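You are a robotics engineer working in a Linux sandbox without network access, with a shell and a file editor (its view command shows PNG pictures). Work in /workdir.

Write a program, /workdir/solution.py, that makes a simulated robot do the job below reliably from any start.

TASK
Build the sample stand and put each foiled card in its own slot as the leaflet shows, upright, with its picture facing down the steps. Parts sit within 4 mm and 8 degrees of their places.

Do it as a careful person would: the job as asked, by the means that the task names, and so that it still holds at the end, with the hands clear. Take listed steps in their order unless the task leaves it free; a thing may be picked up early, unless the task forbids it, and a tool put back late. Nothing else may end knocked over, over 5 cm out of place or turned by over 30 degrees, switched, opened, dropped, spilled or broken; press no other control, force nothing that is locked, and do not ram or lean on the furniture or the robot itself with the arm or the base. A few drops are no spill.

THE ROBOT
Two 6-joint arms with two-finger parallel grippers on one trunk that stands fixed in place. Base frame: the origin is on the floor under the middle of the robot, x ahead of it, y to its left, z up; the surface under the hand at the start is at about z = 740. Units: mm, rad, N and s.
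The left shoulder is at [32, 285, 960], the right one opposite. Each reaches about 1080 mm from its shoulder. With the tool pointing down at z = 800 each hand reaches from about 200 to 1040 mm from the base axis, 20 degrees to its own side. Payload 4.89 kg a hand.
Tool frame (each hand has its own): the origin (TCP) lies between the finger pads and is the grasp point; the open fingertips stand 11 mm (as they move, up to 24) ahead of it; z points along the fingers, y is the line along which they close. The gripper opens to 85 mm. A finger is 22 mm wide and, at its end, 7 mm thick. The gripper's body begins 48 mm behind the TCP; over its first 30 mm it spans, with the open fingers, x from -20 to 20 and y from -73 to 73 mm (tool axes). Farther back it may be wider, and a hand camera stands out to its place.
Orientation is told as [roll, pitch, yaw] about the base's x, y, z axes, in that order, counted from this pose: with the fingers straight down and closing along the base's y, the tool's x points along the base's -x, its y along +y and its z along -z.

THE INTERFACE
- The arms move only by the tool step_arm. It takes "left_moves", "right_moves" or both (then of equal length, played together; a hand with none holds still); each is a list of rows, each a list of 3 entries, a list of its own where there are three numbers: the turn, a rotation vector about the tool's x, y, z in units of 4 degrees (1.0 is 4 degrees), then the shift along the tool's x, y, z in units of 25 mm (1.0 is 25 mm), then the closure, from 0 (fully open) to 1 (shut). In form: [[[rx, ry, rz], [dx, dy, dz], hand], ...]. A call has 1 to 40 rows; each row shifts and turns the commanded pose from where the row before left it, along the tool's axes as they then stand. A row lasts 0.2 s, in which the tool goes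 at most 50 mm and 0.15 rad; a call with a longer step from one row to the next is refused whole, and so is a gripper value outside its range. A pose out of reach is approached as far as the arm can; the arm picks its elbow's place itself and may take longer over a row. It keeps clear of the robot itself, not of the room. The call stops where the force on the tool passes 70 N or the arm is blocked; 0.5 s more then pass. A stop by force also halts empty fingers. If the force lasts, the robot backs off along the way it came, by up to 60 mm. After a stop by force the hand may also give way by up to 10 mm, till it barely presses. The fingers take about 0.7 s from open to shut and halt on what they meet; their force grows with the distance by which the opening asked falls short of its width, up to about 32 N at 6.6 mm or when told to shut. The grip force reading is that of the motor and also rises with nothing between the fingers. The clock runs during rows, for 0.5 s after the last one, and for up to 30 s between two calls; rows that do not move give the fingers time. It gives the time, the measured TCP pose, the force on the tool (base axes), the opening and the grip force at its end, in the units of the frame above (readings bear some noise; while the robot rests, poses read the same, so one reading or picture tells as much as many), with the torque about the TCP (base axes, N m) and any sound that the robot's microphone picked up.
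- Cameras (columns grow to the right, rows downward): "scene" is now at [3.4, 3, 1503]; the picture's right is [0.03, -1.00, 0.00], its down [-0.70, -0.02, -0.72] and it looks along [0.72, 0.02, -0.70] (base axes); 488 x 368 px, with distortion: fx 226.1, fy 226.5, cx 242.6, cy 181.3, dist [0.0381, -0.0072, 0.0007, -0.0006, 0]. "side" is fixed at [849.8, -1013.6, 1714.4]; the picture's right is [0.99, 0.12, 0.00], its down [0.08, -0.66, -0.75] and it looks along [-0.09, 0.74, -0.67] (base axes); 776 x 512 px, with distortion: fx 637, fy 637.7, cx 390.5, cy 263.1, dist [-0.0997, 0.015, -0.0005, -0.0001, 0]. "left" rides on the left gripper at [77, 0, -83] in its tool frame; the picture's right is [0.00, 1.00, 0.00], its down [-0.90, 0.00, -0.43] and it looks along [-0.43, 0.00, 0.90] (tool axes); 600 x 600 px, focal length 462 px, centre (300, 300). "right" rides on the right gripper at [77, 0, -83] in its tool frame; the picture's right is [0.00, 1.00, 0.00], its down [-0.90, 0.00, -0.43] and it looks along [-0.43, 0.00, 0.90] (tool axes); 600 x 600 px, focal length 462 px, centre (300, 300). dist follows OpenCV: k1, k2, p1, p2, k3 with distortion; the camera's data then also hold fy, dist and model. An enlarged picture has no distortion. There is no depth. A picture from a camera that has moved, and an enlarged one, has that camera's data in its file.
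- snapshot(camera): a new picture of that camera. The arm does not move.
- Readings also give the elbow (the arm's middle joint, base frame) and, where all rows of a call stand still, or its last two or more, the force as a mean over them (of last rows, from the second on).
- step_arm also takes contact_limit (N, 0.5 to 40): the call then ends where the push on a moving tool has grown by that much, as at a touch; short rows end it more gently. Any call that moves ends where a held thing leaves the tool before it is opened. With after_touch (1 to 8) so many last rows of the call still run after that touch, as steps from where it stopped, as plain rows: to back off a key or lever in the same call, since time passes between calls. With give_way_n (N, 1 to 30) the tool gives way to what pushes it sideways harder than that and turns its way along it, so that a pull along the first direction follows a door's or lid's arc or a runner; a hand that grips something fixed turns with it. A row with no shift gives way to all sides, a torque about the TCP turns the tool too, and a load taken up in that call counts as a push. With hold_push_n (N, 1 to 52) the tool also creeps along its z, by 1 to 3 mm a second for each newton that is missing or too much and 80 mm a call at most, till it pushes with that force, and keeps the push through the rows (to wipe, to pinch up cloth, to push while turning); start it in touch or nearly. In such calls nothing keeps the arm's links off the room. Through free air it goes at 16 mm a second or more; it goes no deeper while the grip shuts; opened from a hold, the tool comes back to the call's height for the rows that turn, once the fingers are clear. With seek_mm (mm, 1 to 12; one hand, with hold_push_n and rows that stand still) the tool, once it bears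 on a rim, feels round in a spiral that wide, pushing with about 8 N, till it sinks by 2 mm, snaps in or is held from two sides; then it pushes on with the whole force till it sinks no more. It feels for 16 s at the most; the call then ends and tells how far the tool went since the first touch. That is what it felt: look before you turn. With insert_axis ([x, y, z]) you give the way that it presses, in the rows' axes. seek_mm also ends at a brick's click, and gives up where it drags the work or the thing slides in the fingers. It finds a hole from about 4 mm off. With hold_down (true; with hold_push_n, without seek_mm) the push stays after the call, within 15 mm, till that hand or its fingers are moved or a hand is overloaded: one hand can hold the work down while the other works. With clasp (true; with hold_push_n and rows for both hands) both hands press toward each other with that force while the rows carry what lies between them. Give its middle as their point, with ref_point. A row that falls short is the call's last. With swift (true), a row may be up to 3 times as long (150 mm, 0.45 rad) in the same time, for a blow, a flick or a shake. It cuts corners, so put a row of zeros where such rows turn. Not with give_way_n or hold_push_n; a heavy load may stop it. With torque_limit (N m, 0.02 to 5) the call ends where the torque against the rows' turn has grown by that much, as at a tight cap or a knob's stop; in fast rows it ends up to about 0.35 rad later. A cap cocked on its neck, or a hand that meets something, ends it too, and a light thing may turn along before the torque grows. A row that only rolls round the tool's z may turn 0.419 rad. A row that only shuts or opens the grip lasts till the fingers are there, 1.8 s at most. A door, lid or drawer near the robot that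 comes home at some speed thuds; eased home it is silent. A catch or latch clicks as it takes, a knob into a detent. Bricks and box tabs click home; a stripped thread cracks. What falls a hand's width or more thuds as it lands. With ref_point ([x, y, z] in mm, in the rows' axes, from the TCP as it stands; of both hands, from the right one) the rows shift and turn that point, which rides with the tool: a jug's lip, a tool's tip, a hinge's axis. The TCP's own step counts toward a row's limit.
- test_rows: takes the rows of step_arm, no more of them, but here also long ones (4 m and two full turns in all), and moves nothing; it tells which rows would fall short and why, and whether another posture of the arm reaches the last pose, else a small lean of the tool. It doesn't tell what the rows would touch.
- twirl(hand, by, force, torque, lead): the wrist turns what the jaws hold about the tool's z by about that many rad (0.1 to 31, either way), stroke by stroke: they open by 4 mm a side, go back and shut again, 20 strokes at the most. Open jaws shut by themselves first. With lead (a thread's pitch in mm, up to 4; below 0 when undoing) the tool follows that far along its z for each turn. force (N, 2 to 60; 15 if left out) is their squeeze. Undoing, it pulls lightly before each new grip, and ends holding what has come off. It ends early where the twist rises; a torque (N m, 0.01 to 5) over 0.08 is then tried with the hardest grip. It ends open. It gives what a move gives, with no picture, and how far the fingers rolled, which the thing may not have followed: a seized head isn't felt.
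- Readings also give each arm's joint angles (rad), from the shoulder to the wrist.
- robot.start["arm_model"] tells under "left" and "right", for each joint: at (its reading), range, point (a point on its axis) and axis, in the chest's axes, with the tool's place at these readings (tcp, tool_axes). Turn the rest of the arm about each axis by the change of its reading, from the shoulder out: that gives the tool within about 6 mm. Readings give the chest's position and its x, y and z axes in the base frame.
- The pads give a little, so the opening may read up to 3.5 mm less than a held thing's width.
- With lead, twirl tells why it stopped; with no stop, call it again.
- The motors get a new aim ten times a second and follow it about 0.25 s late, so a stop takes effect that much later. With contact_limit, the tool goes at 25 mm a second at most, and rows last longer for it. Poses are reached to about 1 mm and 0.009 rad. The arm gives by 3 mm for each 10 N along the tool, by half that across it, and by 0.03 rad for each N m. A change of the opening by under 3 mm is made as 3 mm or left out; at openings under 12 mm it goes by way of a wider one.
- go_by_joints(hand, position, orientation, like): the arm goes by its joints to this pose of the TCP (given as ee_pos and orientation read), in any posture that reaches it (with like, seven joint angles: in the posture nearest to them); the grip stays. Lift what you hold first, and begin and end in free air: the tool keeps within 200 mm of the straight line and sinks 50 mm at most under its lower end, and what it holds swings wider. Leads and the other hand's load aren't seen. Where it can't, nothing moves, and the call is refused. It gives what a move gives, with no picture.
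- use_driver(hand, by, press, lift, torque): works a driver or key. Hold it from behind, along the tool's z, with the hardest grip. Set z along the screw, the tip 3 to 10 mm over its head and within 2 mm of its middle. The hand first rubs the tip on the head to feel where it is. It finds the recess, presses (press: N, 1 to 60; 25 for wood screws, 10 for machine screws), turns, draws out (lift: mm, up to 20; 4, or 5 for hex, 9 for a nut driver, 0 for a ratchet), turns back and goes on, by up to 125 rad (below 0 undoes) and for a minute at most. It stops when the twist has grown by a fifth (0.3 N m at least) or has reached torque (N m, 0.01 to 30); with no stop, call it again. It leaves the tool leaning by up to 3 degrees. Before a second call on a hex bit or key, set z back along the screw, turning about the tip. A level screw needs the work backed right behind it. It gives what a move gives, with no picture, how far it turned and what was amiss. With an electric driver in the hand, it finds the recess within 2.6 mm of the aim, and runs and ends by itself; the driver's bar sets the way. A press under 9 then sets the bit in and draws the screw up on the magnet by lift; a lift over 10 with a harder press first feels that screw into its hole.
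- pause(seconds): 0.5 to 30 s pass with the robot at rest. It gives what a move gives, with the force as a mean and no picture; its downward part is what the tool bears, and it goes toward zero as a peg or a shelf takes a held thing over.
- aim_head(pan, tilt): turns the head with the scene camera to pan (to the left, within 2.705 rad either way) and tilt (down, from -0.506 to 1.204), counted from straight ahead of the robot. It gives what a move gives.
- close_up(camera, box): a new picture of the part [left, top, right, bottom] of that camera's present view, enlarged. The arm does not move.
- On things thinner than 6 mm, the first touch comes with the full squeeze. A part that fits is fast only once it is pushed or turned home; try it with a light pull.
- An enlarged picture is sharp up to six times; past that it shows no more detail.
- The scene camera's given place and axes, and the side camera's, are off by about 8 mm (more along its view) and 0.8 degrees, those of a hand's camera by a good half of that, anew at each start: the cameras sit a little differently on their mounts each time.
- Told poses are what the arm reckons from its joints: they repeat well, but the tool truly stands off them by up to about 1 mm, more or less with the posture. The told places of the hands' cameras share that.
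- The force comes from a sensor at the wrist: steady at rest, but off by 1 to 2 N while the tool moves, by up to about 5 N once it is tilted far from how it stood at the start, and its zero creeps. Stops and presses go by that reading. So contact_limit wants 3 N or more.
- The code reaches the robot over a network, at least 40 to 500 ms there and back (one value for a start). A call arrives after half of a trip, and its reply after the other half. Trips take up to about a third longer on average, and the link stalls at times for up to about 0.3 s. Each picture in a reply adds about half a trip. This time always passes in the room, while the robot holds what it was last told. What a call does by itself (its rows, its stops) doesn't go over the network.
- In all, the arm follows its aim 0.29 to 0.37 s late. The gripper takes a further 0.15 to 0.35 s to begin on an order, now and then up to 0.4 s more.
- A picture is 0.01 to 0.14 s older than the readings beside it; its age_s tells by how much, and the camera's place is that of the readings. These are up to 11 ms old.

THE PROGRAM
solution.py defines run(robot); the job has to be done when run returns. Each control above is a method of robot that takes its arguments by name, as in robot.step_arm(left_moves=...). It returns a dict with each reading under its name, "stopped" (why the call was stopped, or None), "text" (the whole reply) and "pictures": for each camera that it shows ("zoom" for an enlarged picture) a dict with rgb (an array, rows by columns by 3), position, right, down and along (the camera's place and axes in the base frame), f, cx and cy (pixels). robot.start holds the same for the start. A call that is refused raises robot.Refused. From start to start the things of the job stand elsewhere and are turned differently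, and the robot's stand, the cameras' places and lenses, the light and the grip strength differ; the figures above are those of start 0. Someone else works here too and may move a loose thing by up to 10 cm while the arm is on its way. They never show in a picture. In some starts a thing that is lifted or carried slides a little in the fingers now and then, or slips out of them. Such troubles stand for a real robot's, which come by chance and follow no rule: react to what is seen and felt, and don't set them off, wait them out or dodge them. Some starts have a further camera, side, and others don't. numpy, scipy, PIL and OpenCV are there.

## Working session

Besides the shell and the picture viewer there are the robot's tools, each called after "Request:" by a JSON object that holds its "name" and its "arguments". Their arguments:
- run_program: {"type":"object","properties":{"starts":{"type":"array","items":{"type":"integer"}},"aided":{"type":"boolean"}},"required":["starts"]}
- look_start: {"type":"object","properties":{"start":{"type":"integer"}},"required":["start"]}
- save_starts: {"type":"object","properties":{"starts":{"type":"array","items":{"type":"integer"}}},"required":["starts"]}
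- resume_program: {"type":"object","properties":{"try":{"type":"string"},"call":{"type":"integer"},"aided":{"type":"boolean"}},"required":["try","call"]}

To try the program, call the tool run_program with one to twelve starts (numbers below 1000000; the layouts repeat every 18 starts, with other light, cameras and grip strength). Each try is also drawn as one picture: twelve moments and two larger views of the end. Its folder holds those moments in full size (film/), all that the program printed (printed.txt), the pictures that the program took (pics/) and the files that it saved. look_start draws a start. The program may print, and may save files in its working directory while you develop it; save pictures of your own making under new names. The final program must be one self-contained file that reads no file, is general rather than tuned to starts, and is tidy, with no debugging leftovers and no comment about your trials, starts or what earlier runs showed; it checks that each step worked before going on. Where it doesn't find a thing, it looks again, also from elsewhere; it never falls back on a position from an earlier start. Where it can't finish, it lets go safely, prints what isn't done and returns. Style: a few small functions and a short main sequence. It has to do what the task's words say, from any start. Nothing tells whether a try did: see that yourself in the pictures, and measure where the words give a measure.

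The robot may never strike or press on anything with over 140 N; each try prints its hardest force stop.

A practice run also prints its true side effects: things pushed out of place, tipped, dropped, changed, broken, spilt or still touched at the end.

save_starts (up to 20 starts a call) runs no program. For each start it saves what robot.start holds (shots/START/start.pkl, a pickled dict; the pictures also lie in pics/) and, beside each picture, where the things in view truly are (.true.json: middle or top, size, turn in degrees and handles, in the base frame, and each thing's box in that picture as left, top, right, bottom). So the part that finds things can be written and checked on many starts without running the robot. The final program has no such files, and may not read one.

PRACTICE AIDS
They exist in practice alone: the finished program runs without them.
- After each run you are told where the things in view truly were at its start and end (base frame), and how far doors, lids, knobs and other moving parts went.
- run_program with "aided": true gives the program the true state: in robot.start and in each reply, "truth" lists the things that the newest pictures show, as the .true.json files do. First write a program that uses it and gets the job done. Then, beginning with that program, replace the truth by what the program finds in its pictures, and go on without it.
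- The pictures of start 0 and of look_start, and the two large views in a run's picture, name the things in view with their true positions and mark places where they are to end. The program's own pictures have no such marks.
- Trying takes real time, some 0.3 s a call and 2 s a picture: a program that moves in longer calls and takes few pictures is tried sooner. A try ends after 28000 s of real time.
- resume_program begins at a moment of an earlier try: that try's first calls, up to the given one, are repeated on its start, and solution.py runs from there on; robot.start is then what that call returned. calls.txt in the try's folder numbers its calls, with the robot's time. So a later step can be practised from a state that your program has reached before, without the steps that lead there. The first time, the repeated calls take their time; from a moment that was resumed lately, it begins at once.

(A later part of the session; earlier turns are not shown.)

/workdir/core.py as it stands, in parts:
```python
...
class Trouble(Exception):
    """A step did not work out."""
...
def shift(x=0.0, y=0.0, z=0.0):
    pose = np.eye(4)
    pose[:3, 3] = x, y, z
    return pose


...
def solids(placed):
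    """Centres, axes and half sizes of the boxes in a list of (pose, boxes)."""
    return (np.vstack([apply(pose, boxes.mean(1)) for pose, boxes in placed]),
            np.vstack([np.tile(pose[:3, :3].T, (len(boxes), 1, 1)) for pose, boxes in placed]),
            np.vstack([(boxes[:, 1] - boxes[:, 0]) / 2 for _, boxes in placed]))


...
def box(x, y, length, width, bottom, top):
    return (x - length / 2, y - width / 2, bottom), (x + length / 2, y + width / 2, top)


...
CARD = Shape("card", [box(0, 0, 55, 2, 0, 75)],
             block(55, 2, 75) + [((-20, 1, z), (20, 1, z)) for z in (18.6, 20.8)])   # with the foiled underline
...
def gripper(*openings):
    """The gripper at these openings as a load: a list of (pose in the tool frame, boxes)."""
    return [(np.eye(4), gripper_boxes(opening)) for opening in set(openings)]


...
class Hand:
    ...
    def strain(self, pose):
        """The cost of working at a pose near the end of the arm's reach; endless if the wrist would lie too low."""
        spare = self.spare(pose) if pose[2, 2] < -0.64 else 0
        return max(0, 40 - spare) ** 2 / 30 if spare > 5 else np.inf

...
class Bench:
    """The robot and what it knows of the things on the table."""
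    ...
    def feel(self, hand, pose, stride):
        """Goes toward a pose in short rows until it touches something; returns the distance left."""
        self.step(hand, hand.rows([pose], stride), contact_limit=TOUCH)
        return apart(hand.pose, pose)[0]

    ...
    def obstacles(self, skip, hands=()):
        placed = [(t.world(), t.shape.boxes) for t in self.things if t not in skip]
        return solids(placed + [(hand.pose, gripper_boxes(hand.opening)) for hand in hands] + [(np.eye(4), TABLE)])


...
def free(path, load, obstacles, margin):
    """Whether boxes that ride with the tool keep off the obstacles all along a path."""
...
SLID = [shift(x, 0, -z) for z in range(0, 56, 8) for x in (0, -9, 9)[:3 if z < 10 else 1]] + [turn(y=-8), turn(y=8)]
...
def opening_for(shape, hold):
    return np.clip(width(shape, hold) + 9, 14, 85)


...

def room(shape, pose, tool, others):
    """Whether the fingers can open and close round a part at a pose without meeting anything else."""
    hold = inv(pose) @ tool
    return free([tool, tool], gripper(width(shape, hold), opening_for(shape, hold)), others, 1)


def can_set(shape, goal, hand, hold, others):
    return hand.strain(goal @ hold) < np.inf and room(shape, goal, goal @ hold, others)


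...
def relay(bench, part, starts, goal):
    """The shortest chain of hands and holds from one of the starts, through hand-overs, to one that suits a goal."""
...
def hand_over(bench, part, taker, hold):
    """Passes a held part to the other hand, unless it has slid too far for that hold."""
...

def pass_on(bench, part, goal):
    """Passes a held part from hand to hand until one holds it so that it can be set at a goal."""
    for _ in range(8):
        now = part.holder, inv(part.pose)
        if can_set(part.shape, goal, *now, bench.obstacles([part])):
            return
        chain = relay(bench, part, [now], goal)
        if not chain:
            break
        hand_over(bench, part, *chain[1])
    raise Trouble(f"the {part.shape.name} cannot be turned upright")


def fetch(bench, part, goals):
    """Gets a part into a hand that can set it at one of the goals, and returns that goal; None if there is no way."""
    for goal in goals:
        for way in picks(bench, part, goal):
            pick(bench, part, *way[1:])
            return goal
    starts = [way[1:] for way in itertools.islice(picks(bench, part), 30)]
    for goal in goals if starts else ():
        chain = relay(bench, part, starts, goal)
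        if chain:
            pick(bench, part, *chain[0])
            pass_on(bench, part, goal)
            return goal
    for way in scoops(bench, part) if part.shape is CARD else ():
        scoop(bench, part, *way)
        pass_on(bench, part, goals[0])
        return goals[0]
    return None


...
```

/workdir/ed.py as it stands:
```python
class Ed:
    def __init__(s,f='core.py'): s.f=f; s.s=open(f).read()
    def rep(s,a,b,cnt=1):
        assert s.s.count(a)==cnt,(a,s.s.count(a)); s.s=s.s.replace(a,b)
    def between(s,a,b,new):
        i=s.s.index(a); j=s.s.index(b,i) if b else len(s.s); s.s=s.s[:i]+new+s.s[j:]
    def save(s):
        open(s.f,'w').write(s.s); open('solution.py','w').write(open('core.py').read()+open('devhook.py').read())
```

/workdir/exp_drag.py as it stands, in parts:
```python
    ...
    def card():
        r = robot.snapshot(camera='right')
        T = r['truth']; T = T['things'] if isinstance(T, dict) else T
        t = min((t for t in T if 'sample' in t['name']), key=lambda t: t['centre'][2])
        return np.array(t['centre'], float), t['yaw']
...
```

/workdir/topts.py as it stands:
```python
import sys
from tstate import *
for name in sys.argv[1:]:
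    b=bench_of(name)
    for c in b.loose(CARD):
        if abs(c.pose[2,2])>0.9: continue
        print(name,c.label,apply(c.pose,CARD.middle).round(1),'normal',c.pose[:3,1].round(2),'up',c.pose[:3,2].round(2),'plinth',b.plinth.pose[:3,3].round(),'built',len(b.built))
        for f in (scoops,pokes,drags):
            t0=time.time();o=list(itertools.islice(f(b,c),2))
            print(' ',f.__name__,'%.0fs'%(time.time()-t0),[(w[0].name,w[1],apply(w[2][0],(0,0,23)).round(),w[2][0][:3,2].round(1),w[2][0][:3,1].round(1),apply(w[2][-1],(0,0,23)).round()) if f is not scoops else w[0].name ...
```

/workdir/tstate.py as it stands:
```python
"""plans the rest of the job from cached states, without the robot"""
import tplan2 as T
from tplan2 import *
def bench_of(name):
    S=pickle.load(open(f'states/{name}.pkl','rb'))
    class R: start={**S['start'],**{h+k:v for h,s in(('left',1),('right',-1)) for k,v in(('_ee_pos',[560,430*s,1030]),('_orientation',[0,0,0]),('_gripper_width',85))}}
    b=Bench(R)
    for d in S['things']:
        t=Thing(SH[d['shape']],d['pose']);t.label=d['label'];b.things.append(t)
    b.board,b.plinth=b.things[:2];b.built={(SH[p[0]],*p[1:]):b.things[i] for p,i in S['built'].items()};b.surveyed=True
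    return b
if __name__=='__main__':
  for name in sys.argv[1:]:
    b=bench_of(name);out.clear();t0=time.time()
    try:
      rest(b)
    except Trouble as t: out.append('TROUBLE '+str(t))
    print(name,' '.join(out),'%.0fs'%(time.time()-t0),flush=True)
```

```bash
cd /workdir && grep -vE "SEATED .* True" runs/045_start4012/printed.txt | cut -c1-210 | sed -n 1,110p
```

```text
RESUMED 423 945.9 945.9
   #4 fit(2 views) plinth 0.89 d=-0.04 -0.19 -0.14 -0.00 -0.02 0.04 | 0.89 0.92 0.93 0.96 0.96 0.96 0.97 0.97 0.99 0.90 0.99 0.86 0.84
   #19 fit(10 views) card 0.79 d=-0.23 -0.72 -0.15 0.10 0.06 1.11 | card 0.76 d=-0.06 0.21 -0.77 0.04 -0.02 0.23
   #19 fit(10 views) 
AGAIN card ('blue', 'star') [794.21 -55.78 797.37] normal [-0.95  0.    0.32] up [-0.  1. -0.]
AGAIN card ('black', 'star') [ 818.69 -168.35  778.67] normal [ 0.   -0.91  0.41] up [ 1.  0. -0.]
AGAIN lacking [] built 12
SLID False [794.21 -55.78 797.37] [  90.68   71.29 -179.3 ] -> [794.21 -55.78 797.37] [  90.68   71.29 -179.3 ] up [-0.  1. -0.]
   #21 feel went [ -2.2  24.4 -53.2] left 1.72 F [-1.1, -0.7, 0.2] T [0.03, -0.07, -0.05] 
   #22 STOP stopped in row 15 (right hand): touch
   #22 feel went [  2.1   5.1 -10.9] left 4.64 F [-0.9, -1.2, 0.7] T [0.05, -0.06, -0.03] 
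SLID True [ 818.69 -168.35  778.67] [ 90.2  -65.61  89.85] -> [ 782.78 -182.64  770.88] [ 89.95 -65.7   90.3 ] up [1. 0. 0.]
   #28 fit(2 views) plinth 0.76 d=-0.35 0.13 0.07 0.04 0.01 -0.29 | 0.76 0.61 0.96 0.48 0.99 0.98 0.72 0.45 0.97 0.97 0.99 0.94 0.98
   SEATED cream flower card of step 1 False 7.08 mm 5.85 deg [761.66  20.09 834.55]
   #43 fit(10 views) card 0.87 d=0.02 0.24 -0.46 1.01 0.26 -4.48 | card 0.85 d=0.57 1.22 0.34 -0.17 -0.32 -1.18 | card 0.23 d=0.08 -0.56 0.82 -0.16 0.06 1.23
   #43 search(10 views) card 0.78 d=1.80 2.94 -0.18 4.34 -4.91 5.74
   #43 search(10 views) card 0.83 d=0.09 0.22 0.04 0.20 -0.46 0.28
   #43 fit(10 views) 
AGAIN card ('cream', 'flower') [762.14  20.24 834.13] normal [-0.99  0.11 -0.08] up [-0.08 -0.    1.  ]
AGAIN card ('blue', 'star') [792.83 -55.44 797.46] normal [-0.95 -0.    0.3 ] up [-0.  1.  0.]
AGAIN card ('black', 'star') [ 791.95 -172.82  775.41] normal [-0.01 -0.81  0.59] up [ 1.   -0.01 -0.  ]
AGAIN lacking [] built 11
   SEATED cream flower card of step 1 False 6.55 mm 7.44 deg [762.14  20.24 834.13]
PLAN card ('cream', 'flower') [765.2   20.26 796.76] left tool z [ 0.08  0.   -1.  ] x [-0.11 -0.99 -0.01] tips [ 0.  0. 19.] dir [ 0.  0. -1.] spare 120
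   #45 fit(1 views) card 0.74 d=0.35 -1.26 0.02 0.16 0.08 -0.72
   #47 feel went [  4.9  -0.1 -62.8] left 1.11 F [-0.2, -0.1, 1.8] T [0.03, -0.03, 0.02] 
   #48 grip 0 -> 2.4  14.1 N  F [-0.8, 0.1, 1.3]
   #52 fit(2 views) rail 0.31 d=-0.50 -0.53 0.02 0.01 -0.01 -0.08 | cam 0.00 d=0.03 -0.02 0.08 0.02 0.05 -0.00
   #52 search(2 views) card* 0.69 d=-1.30 0.00 -0.66 0.00 0.61 -0.00
   #52 fit(2 views) card* 0.78 d=-0.24 0.11 0.23 -0.04 -0.00 -0.05 | rail 0.32 d=-0.27 -0.04 0.14 0.01 0.02 0.00 | cam 0.00 d=0.01 -0.02 0.13 0.01 0.01 0.00
   #54 feel went [  0.   -1.  -14.7] left 0.63 F [-0.2, 0.2, 0.4] T [-0.03, -0.04, 0.02] 
   #56 fit(3 views) rail 0.30 d=0.35 -0.18 0.01 0.01 -0.14 -0.05 | cam 0.00 d=0.03 -0.01 0.01 0.01 0.06 -0.01
   #56 fit(3 views) card* 0.78 d=-0.09 0.03 -0.11 -0.02 0.01 -0.01 | rail 0.30 d=-0.11 -0.01 0.08 -0.00 -0.03 -0.07 | cam 0.00 d=0.00 -0.00 0.03 0.01 0.01 0.00
   #57 feel went [ 0.1  1.3 -1.7] left 0.44 F [0.7, 0.2, 0.8] T [-0.03, 0.08, 0.02] miss 0.36 | -0.17 0.02
   #58 feel went [ 0.1 -0.1 -2.3] left 0.33 F [0.6, 0.1, 0.2] T [-0.02, 0.07, 0.03] miss 0.26 | -0.27 -0.08
   #59 feel went [ 0.  -0.1 -2.1] left 0.14 F [0.0, 0.0, 0.3] T [0.0, -0.01, 0.03] miss 0.16 | -0.27 -0.08
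   #60 STOP stopped in row 8 (left hand): touch
   #60 feel went [ 0.   0.1 -1. ] left 3.41 F [0.2, 0.2, 1.3] T [-0.04, -0.01, 0.03] miss 0.26 | -0.27 -0.08
   #64 fit(2 views) rail 0.36 d=0.08 -3.66 -0.05 0.11 -0.09 0.08 | cam 0.00 d=0.03 -0.09 0.02 0.15 0.06 -0.00
   #64 search(2 views) card* 0.75 d=-1.50 0.00 2.03 0.00 0.45 -0.00
   #64 fit(2 views) card* 0.83 d=-0.32 0.09 0.19 -0.08 0.09 -0.05 | rail 0.38 d=-0.10 0.02 0.00 0.03 -0.04 0.03 | cam 0.00 d=0.03 -0.00 0.00 0.01 0.02 0.00
   #66 feel went [  0.2  -1.  -14.7] left 0.75 F [-0.1, 0.1, -0.1] T [-0.02, -0.03, 0.02] miss -0.61 | -3.73 -3.64
   #68 fit(3 views) rail 0.38 d=0.54 -0.03 -0.09 0.04 -0.05 0.11 | cam 0.00 d=0.02 -0.08 0.01 0.14 0.04 -0.00
   #68 fit(3 views) card* 0.85 d=0.31 0.02 -0.12 0.04 -0.15 -0.02 | rail 0.36 d=-0.26 -0.00 -0.12 0.01 -0.04 0.02 | cam 0.00 d=0.02 0.00 0.02 0.00 0.02 0.00
   #69 feel went [-0.2  1.1 -2. ] left 0.22 F [0.2, 0.4, 0.2] T [-0.08, 0.01, 0.01] miss 0.36 | 0.06 -0.10
   #70 feel went [ 0.2 -1.  -1. ] left 0.20 F [0.5, 0.6, 0.0] T [-0.09, 0.07, 0.01] miss 0.08 | -0.19 -0.35
   #71 STOP stopped in row 1 (left hand): touch
   #71 feel went [ 0.3 -0.1 -1.1] left 1.93 F [0.4, 0.7, 1.1] T [-0.12, 0.05, 0.01] miss -0.05 | -0.13 -0.29
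   #72 STOP stopped in row 5 (left hand): touch
   #72 feel went [0. 0. 0.] left 6.40 F [0.4, 0.5, 1.4] T [-0.11, 0.04, 0.01] miss -0.05 | -0.13 -0.29
   #76 fit(2 views) rail 0.36 d=-0.03 -0.49 -0.04 -0.02 -0.02 0.21 | cam 0.00 d=0.03 -0.10 0.04 0.15 0.05 0.00
   #76 search(2 views) card* 0.74 d=-1.32 -0.00 2.12 -0.00 0.48 0.00
   #76 fit(2 views) card* 0.82 d=-0.50 0.01 0.15 -0.07 0.03 -0.00 | rail 0.38 d=-0.32 0.05 -0.00 -0.05 -0.11 0.10 | cam 0.00 d=0.03 -0.01 0.04 0.01 0.03 -0.00
   #78 feel went [  0.2   0.1 -13.9] left 0.52 F [0.7, -0.4, 0.1] T [0.05, 0.08, 0.03] miss 0.26 | -0.13 0.26
   #80 fit(3 views) rail 0.37 d=1.07 0.15 0.05 0.03 -0.06 -0.06 | cam 0.00 d=0.01 -0.09 0.00 0.15 0.02 -0.00
   #80 fit(3 views) card* 0.82 d=0.06 0.07 -0.01 -0.00 0.03 -0.04 | rail 0.37 d=-0.71 -0.03 -0.15 0.02 -0.02 -0.01 | cam 0.00 d=0.04 0.00 0.04 -0.00 0.04 0.00
   #81 feel went [-0.3 -0.2 -1.7] left 0.47 F [0.2, 0.0, 0.1] T [0.01, 0.02, 0.01] miss -0.59 | -0.07 0.04
   #82 feel went [ 0.2 -0.1 -3.1] left 0.24 F [0.3, 0.0, 0.2] T [0.0, 0.02, 0.02] miss 0.02 | -0.07 0.05
   #83 feel went [ 0.   0.  -0.1] left 0.90 F [0.6, 0.5, 2.6] T [-0.07, 0.1, 0.02] miss -0.02 | -0.07 0.05
   #84 STOP stopped in row 5 (left hand): touch
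   #84 feel went [ 0.  -0.1  0. ] left 6.40 F [0.7, 0.2, 1.5] T [-0.07, 0.05, 0.02] miss -0.12 | -0.07 0.05
   #88 fit(2 views) rail 0.33 d=0.25 -0.05 -0.03 0.03 0.15 -0.20 | cam 0.00 d=0.02 -0.09 0.04 0.14 0.03 0.01
   #88 search(2 views) card* 0.73 d=-1.03 0.00 2.12 -0.00 0.55 -0.00
   #88 fit(2 views) card* 0.83 d=-0.84 0.08 0.21 -0.03 -0.08 -0.04 | rail 0.37 d=-0.68 0.03 -0.03 0.03 -0.00 -0.00 | cam 0.00 d=0.04 -0.00 0.03 0.01 0.05 0.00
   #90 feel went [  1.1  -0.3 -14.1] left 0.88 F [-0.5, 0.4, 0.8] T [-0.05, -0.1, 0.01] miss -0.95 | -1.70 -1.70
   #92 fit(3 views) rail 0.32 d=2.84 0.01 0.07 -0.02 0.02 -0.00 | cam 0.00 d=-0.05 -0.09 -0.01 0.14 -0.09 0.00
   #92 fit(3 views) card* 0.86 d=0.41 -0.03 -0.21 -0.04 -0.07 0.01 | rail 0.35 d=-2.02 -0.02 -0.20 -0.04 -0.01 -0.01 | cam 0.00 d=0.10 -0.01 0.01 0.01 0.12 0.00
   #93 feel went [ 0.2  0.8 -1.8] left 0.35 F [0.0, 0.4, 0.3] T [-0.07, -0.02, 0.02] miss 0.18 | -0.34 -0.11
   #94 feel went [-0.2  0.  -2.1] left 0.22 F [0.3, 0.1, 0.6] T [-0.01, 0.02, 0.01] miss -0.15 | 0.35 0.47
   #95 STOP stopped in row 1 (left hand): touch
   #95 feel went [-0.2  0.  -0.3] left 1.71 F [0.5, -0.2, 1.3] T [0.07, 0.03, 0.01] miss -0.15 | 0.16 0.34
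   #96 STOP stopped in row 6 (left hand): touch
   #96 feel went [0. 0. 0.] left 6.55 F [0.3, -0.3, 1.5] T [0.09, 0.01, 0.01] miss -0.15 | 0.16 0.34
   #100 fit(2 views) rail 0.38 d=-0.04 -0.05 -0.03 0.01 0.02 -0.00 | cam 0.00 d=0.02 -0.08 -0.00 0.13 0.03 0.00
   #100 search(2 views) card* 0.73 d=-1.17 0.00 2.31 -0.00 0.56 -0.00
   #100 fit(2 views) card* 0.84 d=-0.70 0.10 0.11 -0.03 -0.07 -0.05 | rail 0.37 d=-0.63 0.06 -0.06 -0.01 -0.11 0.13 | cam 0.00 d=0.05 0.00 0.03 0.01 0.04 0.00
   #102 feel went [ -0.7  -0.8 -15. ] left 0.77 F [0.0, 0.1, 0.0] T [-0.01, -0.02, 0.02] miss -0.93 | 1.13 1.33
   #104 fit(3 views) rail 0.34 d=0.30 0.24 -0.02 -0.03 -0.02 0.09 | cam 0.00 d=0.03 -0.07 0.01 0.11 0.05 -0.00
   #104 fit(3 views) card* 0.84 d=0.49 0.03 -0.65 0.02 0.04 -0.02 | rail 0.35 d=0.33 0.01 0.01 -0.02 0.06 -0.13 | cam 0.00 d=0.01 -0.00 0.02 0.00 -0.01 0.00
   #105 feel went [0.1 0.7 0.2] left 1.24 F [0.0, 0.3, 0.3] T [-0.04, -0.01, 0.01] miss -0.19 | -0.16 -0.07
   #106 feel went [ 0.   0.1 -3.5] left 0.51 F [0.2, 0.0, 0.5] T [0.0, 0.05, 0.01] miss -0.09 | -0.16 -0.07
   #107 feel went [0.1 0.  0. ] left 1.00 F [0.1, 0.2, 1.7] T [-0.05, 0.03, 0.01] miss -0.17 | -0.26 -0.17
   #108 STOP stopped in row 5 (left hand): touch
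   #108 feel went [ 0.  -0.1  0. ] left 6.38 F [0.4, 0.0, 0.8] T [-0.03, 0.03, 0.02] miss -0.27 | -0.26 -0.17
   #112 fit(2 views) rail 0.32 d=0.17 -0.17 -0.03 0.01 -0.01 0.04 | cam 0.00 d=0.01 -0.08 0.02 0.13 0.02 0.00
   #112 search(2 views) card* 0.72 d=-0.98 0.00 1.74 -0.00 0.45 -0.00
   #112 fit(2 views) card* 0.88 d=-0.56 0.10 0.19 -0.04 0.07 -0.05 | rail 0.35 d=-0.46 -0.04 -0.04 -0.04 -0.04 0.03 | cam 0.00 d=0.03 -0.01 0.02 0.00 0.03 0.00
   #114 feel went [  0.1   0.2 -14.1] left 0.34 F [0.4, -0.2, 0.4] T [0.02, 0.05, 0.02] miss -1.18 | -0.41 -0.29
   #116 fit(3 views) rail 0.34 d=2.03 0.14 -0.01 0.00 0.12 -0.18 | cam 0.00 d=-0.04 -0.07 -0.01 0.11 -0.07 0.00
   #116 fit(3 views) card* 0.80 d=0.34 -0.02 -0.30 -0.04 -0.03 0.01 | rail 0.36 d=-1.47 0.00 -0.16 0.00 0.01 0.00 | cam 0.00 d=0.07 -0.00 0.04 0.00 0.09 0.00
   #117 feel went [ 0.2 -1.1 -1.6] left 0.46 F [0.8, 1.0, 0.6] T [-0.14, 0.1, 0.02] miss -0.23 | -0.26 -0.03
   #118 feel went [-0.2 -0.2 -2.1] left 0.30 F [-0.3, 0.8, 0.5] T [-0.13, -0.05, 0.02] miss -0.43 | -0.06 0.17
   #119 feel went [ 0.1  1.1 -0.6] left 1.41 F [-0.5, -0.7, 2.6] T [0.09, -0.03, 0.02] miss 0.35 | -0.08 0.15
   #120 STOP stopped in row 5 (left hand): touch
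   #120 feel went [0.1 0.  0. ] left 6.40 F [-0.2, -0.1, 0.8] T [0.02, -0.07, 0.01] miss 0.35 | -0.18 0.05
Setback: the card does not go into its place.
   #125 search(2 views) card* 0.67 d=-0.42 0.00 -1.05 -0.00 0.50 -0.00
   #126 feel went [ -0.1  -1.2 -25.2] left 0.30 F [0.5, 0.1, 0.9] T [0.0, 0.08, 0.02] miss -0.27 | 0.25 0.23
   #127 feel went [ 0.1  0.5 -3.6] left 0.65 F [-0.1, 0.4, 0.6] T [-0.06, -0.02, 0.02] miss 0.63 | -0.18 -0.25
   #128 feel went [ 0.3  0.  -3. ] left 0.30 F [0.1, 0.1, 0.6] T [-0.01, 0.01, 0.03] miss -0.06 | -0.13 -0.12
   #129 STOP stopped in row 11 (left hand): touch
   #129 feel went [ 0.   0.  -5.8] left 18.20 F [-0.5, 0.3, 0.4] T [-0.04, 0.04, 0.03] miss -0.11 | 0.35 0.36
   #130 grip 14 -> 14.0  0.1 N  F [0.2, 0.2, 0.6]
   #136 fit(2 views) plinth 0.78 d=-0.44 -0.03 0.14 -0.03 0.11 -0.03 | 0.78 0.62 0.93 0.51 0.98 0.97 0.49 0.99 0.96 1.00 0.88 0.95
   #152 fit(10 views) card 0.85 d=-0.97 0.01 -0.09 1.19 0.41 0.11 | card 0.87 d=-0.06 -0.89 -0.27 0.78 0.31 0.14 | card 0.74 d=0.66 0.86 -0.77 0.32 -0.10 -0.36
   #152 fit(10 views) 
AGAIN card ('cream', 'flower') [764.38  19.67 834.23] normal [-0.99  0.12 -0.05] up [-0.05  0.    1.  ]
AGAIN card ('blue', 'star') [794.13 -55.72 796.9 ] normal [-0.95  0.01  0.3 ] up [ 0.01  1.   -0.01]
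AGAIN card ('black', 'star') [ 791.17 -172.99  776.27] normal [-0.   -0.81  0.59] up [ 1.   -0.01 -0.01]
AGAIN lacking [] built 11
```

```bash
cd /workdir && cat > /tmp/e4.py <<'EOF'
from ed import Ed
e=Ed()
e.rep('''    others, board, up = bench.obstacles([card]), bench.board.pose, np.sign(card.pose[2, 1])
    downhill, body = up * card.pose[:2, 1] / norm(card.pose[:2, 1]), np.array([box(0, up * 4, 43, 2, 6, 69)])
''','''    others, board, body = bench.obstacles([card]), bench.board.pose, [(card.pose, CARD.boxes)]
    downhill = card.pose[:2, 1] * np.sign(card.pose[2, 1]) / norm(card.pose[:2, 1])
''')
e.rep("(160, 130, 100, 70, 40), (0.5, 0)","(160, 130, 100, 70, 40, 25), (0.5, 0)")
e.rep("free([np.eye(4), push], [(card.pose, body)], others, 0.5)","free([np.eye(4), push], body, others, -2.5)")
e.rep("gripper(opening), solids([(card.pose, CARD.boxes)]), 0)","gripper(opening), solids(body), 0)")
e.rep("gripper(opening), others, 1)):\n                yield hand, opening, [start, push @ start], 4","gripper(opening), others, 1.5)):\n                yield hand, opening, [start, push @ start], 0")
e.rep('''    press = {"hold_push_n": push} if bench.feel(hand, path[0] @ shift(z=10), 1) > 1.5 else {}
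''','''    press = {"hold_push_n": push} if bench.feel(hand, path[0] @ shift(z=10), 1) > 1.5 and push else {}
''')
e.rep("contact_limit=push + 9, **press)","contact_limit=6 + 1.2 * push, **press)")
e.save()
EOF
python3 /tmp/e4.py; cat >> resumehook.py <<'EOF'
class _Budget(Exception): pass
_step0 = Bench.step
def _step(self, *a, **k):
    if len(_cur[0].log) > _BUDGET: raise _Budget
    return _step0(self, *a, **k)
Bench.step = _step; _BUDGET = 200
EOF
python3 topts.py 039_start4012_423 v_gap; python3 mkstate.py 039_start4012:423
```

```text
039_start4012_423 ('blue', 'star') [793.4 -55.6 797.4] normal [-0.95 -0.    0.3 ] up [-0.  1. -0.] plinth [812. -45. 752.] built 12
  scoops 0s []
  pokes 3s []
  drags 6s []
039_start4012_423 ('black', 'star') [ 819.5 -168.2  778.7] normal [ 0.   -0.91  0.42] up [ 1.  0. -0.] plinth [812. -45. 752.] built 12
  scoops 0s []
  pokes 1s [('right', 8, array([ 877., -169.,  778.]), array([-0. ,  0.4, -0.9]), array([-1., -0.,  0.]), array([ 814., -200.,  778.])), ('right', 8, array([ 877., -169.,  774.]), array([-0. ,  0.6, -0.8]), array([1., 0., 0.]), array([ 814., -200.,  774.]))]
  drags 2s []
v_gap ('blue', 'star') [793.4 -55.6 797.4] normal [-0.95 -0.    0.3 ] up [-0.  1. -0.] plinth [812. -45. 752.] built 12
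  scoops 0s []
  pokes 3s []
  drags 7s []
v_gap ('black', 'star') [ 845.5 -183.4  764.9] normal [ 0.01 -0.4   0.92] up [ 1.    0.   -0.01] plinth [812. -45. 752.] built 12
  scoops 0s []
  pokes 1s [('right', 8, array([ 903., -184.,  760.]), array([-0. ,  0.4, -0.9]), array([-1., -0.,  0.]), array([ 743., -184.,  760.])), ('right', 8, array([ 903., -184.,  762.]), array([-0. ,  0.6, -0.8]), array([1., 0., 0.]), array([ 743., -184.,  762.]))]
  drags 2s []
423 t 945.9 built 12 held []
```

Request:
{"name": "resume_program", "arguments": {"try": "039_start4012", "call": 423}}

```text
start 4012: the program ran to its end; ended at 1500 s after 200 calls; force stops 0; side effects: sample black star is still touched; picture: runs/047_start4012/film.png
truly, at the start (base frame, mm): stepped cheek middle [720.0, 305.0, 798.0], turned -90.0 degrees; stepped cheek middle [886.0, 305.0, 798.0], turned -90.0 degrees; card rail middle [803.0, 240.0, 761.0], turned 0.0 degrees; flower sample middle [753.0, -333.0, 789.0], turned -90.0 degrees; star sample middle [853.0, -247.0, 789.0], turned -90.0 degrees; wreath sample middle [703.0, -247.0, 789.0], turned -90.0 degrees; card rail middle [803.0, 185.0, 761.0], turned 0.0 degrees; star sample middle [803.0, -333.0, 789.0], turned -90.0 degrees; wreath sample middle [903.0, -247.0, 789.0], turned -90.0 degrees; flower sample middle [703.0, -333.0, 789.0], turned -90.0 degrees; card rail middle [803.0, 130.0, 761.0], turned 0.0 degrees; wreath sample middle [803.0, -247.0, 789.0], turned -90.0 degrees; flower sample middle [753.0, -247.0, 789.0], turned -90.0 degrees; star sample middle [853.0, -333.0, 789.0], turned -90.0 degrees; stand plinth middle [813.0, -45.0, 761.0], turned -90.0 degrees
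truly, at the end (base frame, mm): stepped cheek middle [812.0, -150.0, 806.0], turned -90.0 degrees; stepped cheek middle [813.0, 60.0, 806.0], turned -90.0 degrees; card rail middle [769.0, -45.0, 799.0], turned 90.0 degrees; flower sample middle [770.0, 20.0, 833.0], turned -90.0 degrees; star sample middle [793.0, -56.0, 797.0], turned -1.0 degrees; wreath sample middle [769.0, -108.0, 833.0], turned -90.0 degrees; card rail middle [813.0, -45.0, 825.0], turned -91.0 degrees; star sample middle [691.0, 2.0, 945.0], turned -90.0 degrees; wreath sample middle [811.0, -45.0, 859.0], turned -91.0 degrees; flower sample middle [812.0, -108.0, 859.0], turned -91.0 degrees; card rail middle [857.0, -45.0, 851.0], turned 89.0 degrees; wreath sample middle [858.0, 20.0, 885.0], turned -91.0 degrees; flower sample middle [857.0, -44.0, 885.0], turned -91.0 degrees; star sample middle [858.0, -108.0, 885.0], turned -91.0 degrees; stand plinth middle [813.0, -45.0, 761.0], turned -90.0 degrees; work board middle [803.0, -25.0, 752.0], turned -90.0 degrees
old))
    ~~~~~~^^^^^^^^^^^^^^^^^^^^^^^^^^^^^^^^^^^^^^^^^^^^^^^^^^^^^^^^^^^^^^^^^
  File "solution.py", line 755, in travel
    bench.move(hand, *path)
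    ~~~~~~~~~~^^^^^^^^^^^^^
  File "solution.py", line 667, in move
    stopped = self.step(hand, hand.rows(poses, stride) + [[[0, 0, 0], [0, 0, 0], hand.closure]])
  File "solution.py", line 1625, in _step
    if len(_cur[0].log) > _BUDGET: raise _Budget
                                   ^^^^^^^^^^^^^
<run_path>._Budget




                                                                                                                                                                                                                                                                                                                                                                                                                                                                                                                                                                                                                                                                                                                                                                                                                                                                                                                                                                                                                                                                                                                                                                                                                                                                                                                                                                                                                                                                                                                                                                                                                                                                                                                                                                                                                                                                                                                                                                                                                                                                                
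cpu 91.4 calls 201
```

```bash
cd /workdir; cat > short.sh <<'EOF'
for p in "$@"; do for d in runs/$p*; do echo == $d; grep -E "^AGAIN card|SLID True|Setback|Not done|is built|SCOOP|HANDOVER|STOP|Budget|Error" $d/printed.txt | grep -vE "normal \[-1\.|normal \[-0.99|touch|\[79[2-4].* -5[56]\." | cut -c1-170 | uniq | head -40; done; done
EOF
sh short.sh 047
```

```text
== runs/047_start4012
AGAIN card ('black', 'star') [ 818.88 -168.27  778.58] normal [ 0.   -0.91  0.42] up [ 1.  0. -0.]
SLID True [ 818.88 -168.27  778.58] [ 90.08 -65.39  90.  ] -> [ 804.84 -176.72  778.55] [ 88.09 -65.31  91.54] up [ 1.   -0.    0.01]
AGAIN card ('black', 'star') [ 828.85 -183.    765.36] normal [ 0.   -0.42  0.91] up [ 1.   -0.   -0.01]
SLID True [ 828.85 -183.    765.36] [ 90.34 -24.92  89.83] -> [ 694.83 -184.09  765.16] [ 89.94 -24.73  90.04] up [1. 0. 0.]
AGAIN card ('black', 'star') [ 698.09 -184.51  764.78] normal [-0.01 -0.4   0.92] up [ 1. -0.  0.]
SLID True [ 698.09 -184.51  764.78] [ 89.69 -23.74  89.95] -> [ 672.69 -185.15  764.58] [ 89.69 -23.23  90.08] up [ 1. -0.  0.]
AGAIN card ('black', 'star') [ 694.56 -181.98  753.18] normal [-0.  0.  1.] up [1. 0. 0.]
SLID True [ 694.56 -181.98  753.18] [89.76  0.15 90.22] -> [ 657.7  -134.77  751.79] [88.96 -0.54  0.63] up [ 0.01 -1.    0.02]
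AGAIN card ('black', 'star') [ 644.49 -150.78  753.81] normal [0.01 0.   1.  ] up [ 0.84 -0.54 -0.01]
PLAN card ('black', 'star') SCOOP right tool z [ 0.76 -0.49 -0.42] x [ 0.54  0.84 -0.01] tips [-0.  0. 24.] dir [-0.  0.  1.] spare 336 [ 624.25 -137.48  792.03]
HANDOVER from tips [-0.  0. 24.] dir [-0.  0.  1.] to left tips [ 0.  0. 38.] dir [ 0.97  0.   -0.26]
HANDOVER from tips [-1.  0. 27.] dir [-0.  0.  1.] to left tips [-18.   0.  43.] dir [ 0.97  0.   -0.26]
HANDOVER from tips [-17.   0.  42.] dir [ 0.97  0.   -0.26] to right tips [ 0.  0. 58.] dir [ 0.  0. -1.]
HANDOVER from tips [-0.  0. 56.] dir [-0.  0. -1.] to left tips [-0.  0. 28.] dir [-0.87  0.   -0.5 ]
HANDOVER from tips [-1.  0. 27.] dir [-0.86  0.   -0.51] to right tips [ 0.  0. 58.] dir [ 0.  0. -1.]
HANDOVER from tips [-0.  0. 57.] dir [ 0.  0. -1.] to left tips [-0.  0. 28.] dir [-0.87  0.   -0.5 ]
HANDOVER from tips [-1.  0. 28.] dir [-0.87  0.   -0.5 ] to right tips [ 0.  0. 58.] dir [ 0.  0. -1.]
HANDOVER from tips [ 0.  0. 57.] dir [ 0.  0. -1.] to left tips [-0.  0. 28.] dir [-0.87  0.   -0.5 ]
    if len(_cur[0].log) > _BUDGET: raise _Budget
<run_path>._Budget
```

```bash
cd /workdir && cat > /tmp/e5.py <<'EOF'
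from ed import Ed
e=Ed()
e.rep("def room(shape, pose, tool, others):","def room(shape, pose, tool, others, margin=1):")
e.rep("opening_for(shape, hold)), others, 1)\n","opening_for(shape, hold)), others, margin)\n")
e.rep("def can_set(shape, goal, hand, hold, others):\n    return hand.strain(goal @ hold) < np.inf and room(shape, goal, goal @ hold, others)",
      "def can_set(shape, goal, hand, hold, others, margin=1):\n    return hand.strain(goal @ hold) < np.inf and room(shape, goal, goal @ hold, others, margin)")
e.between("def pass_on(bench, part, goal):","def fetch(",'''def pass_on(bench, part, goal):
    """Passes a held part from hand to hand until one holds it so that it can be set at a goal."""
    for count in range(8):
        now = part.holder, inv(part.pose)
        if can_set(part.shape, goal, *now, bench.obstacles([part]), margin=max(1 - count, -2)):
            return
        chain = relay(bench, part, [now], goal)
        if not chain:
            break
        hand_over(bench, part, *chain[1])
    raise Trouble(f"the {part.shape.name} cannot be turned upright")


''')
e.save()
EOF
python3 /tmp/e5.py; cat core.py devhook.py exp_sweep.py > solution.py
```

```text
(no output)
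```

```bash
cd /workdir && cat >> exp_sweep.py <<'EOF'
class _Budget(Exception): pass
_step0 = Bench.step
def _step(self, *a, **k):
    if len(_cur[0].log) > 850: raise _Budget
    return _step0(self, *a, **k)
Bench.step = _step
EOF
cat core.py devhook.py exp_sweep.py > solution.py; df -h /workdir | tail -1; du -sh runs
```

```text
/dev/vda        252G  9.6G   72G  12% /
7.5G	runs
```

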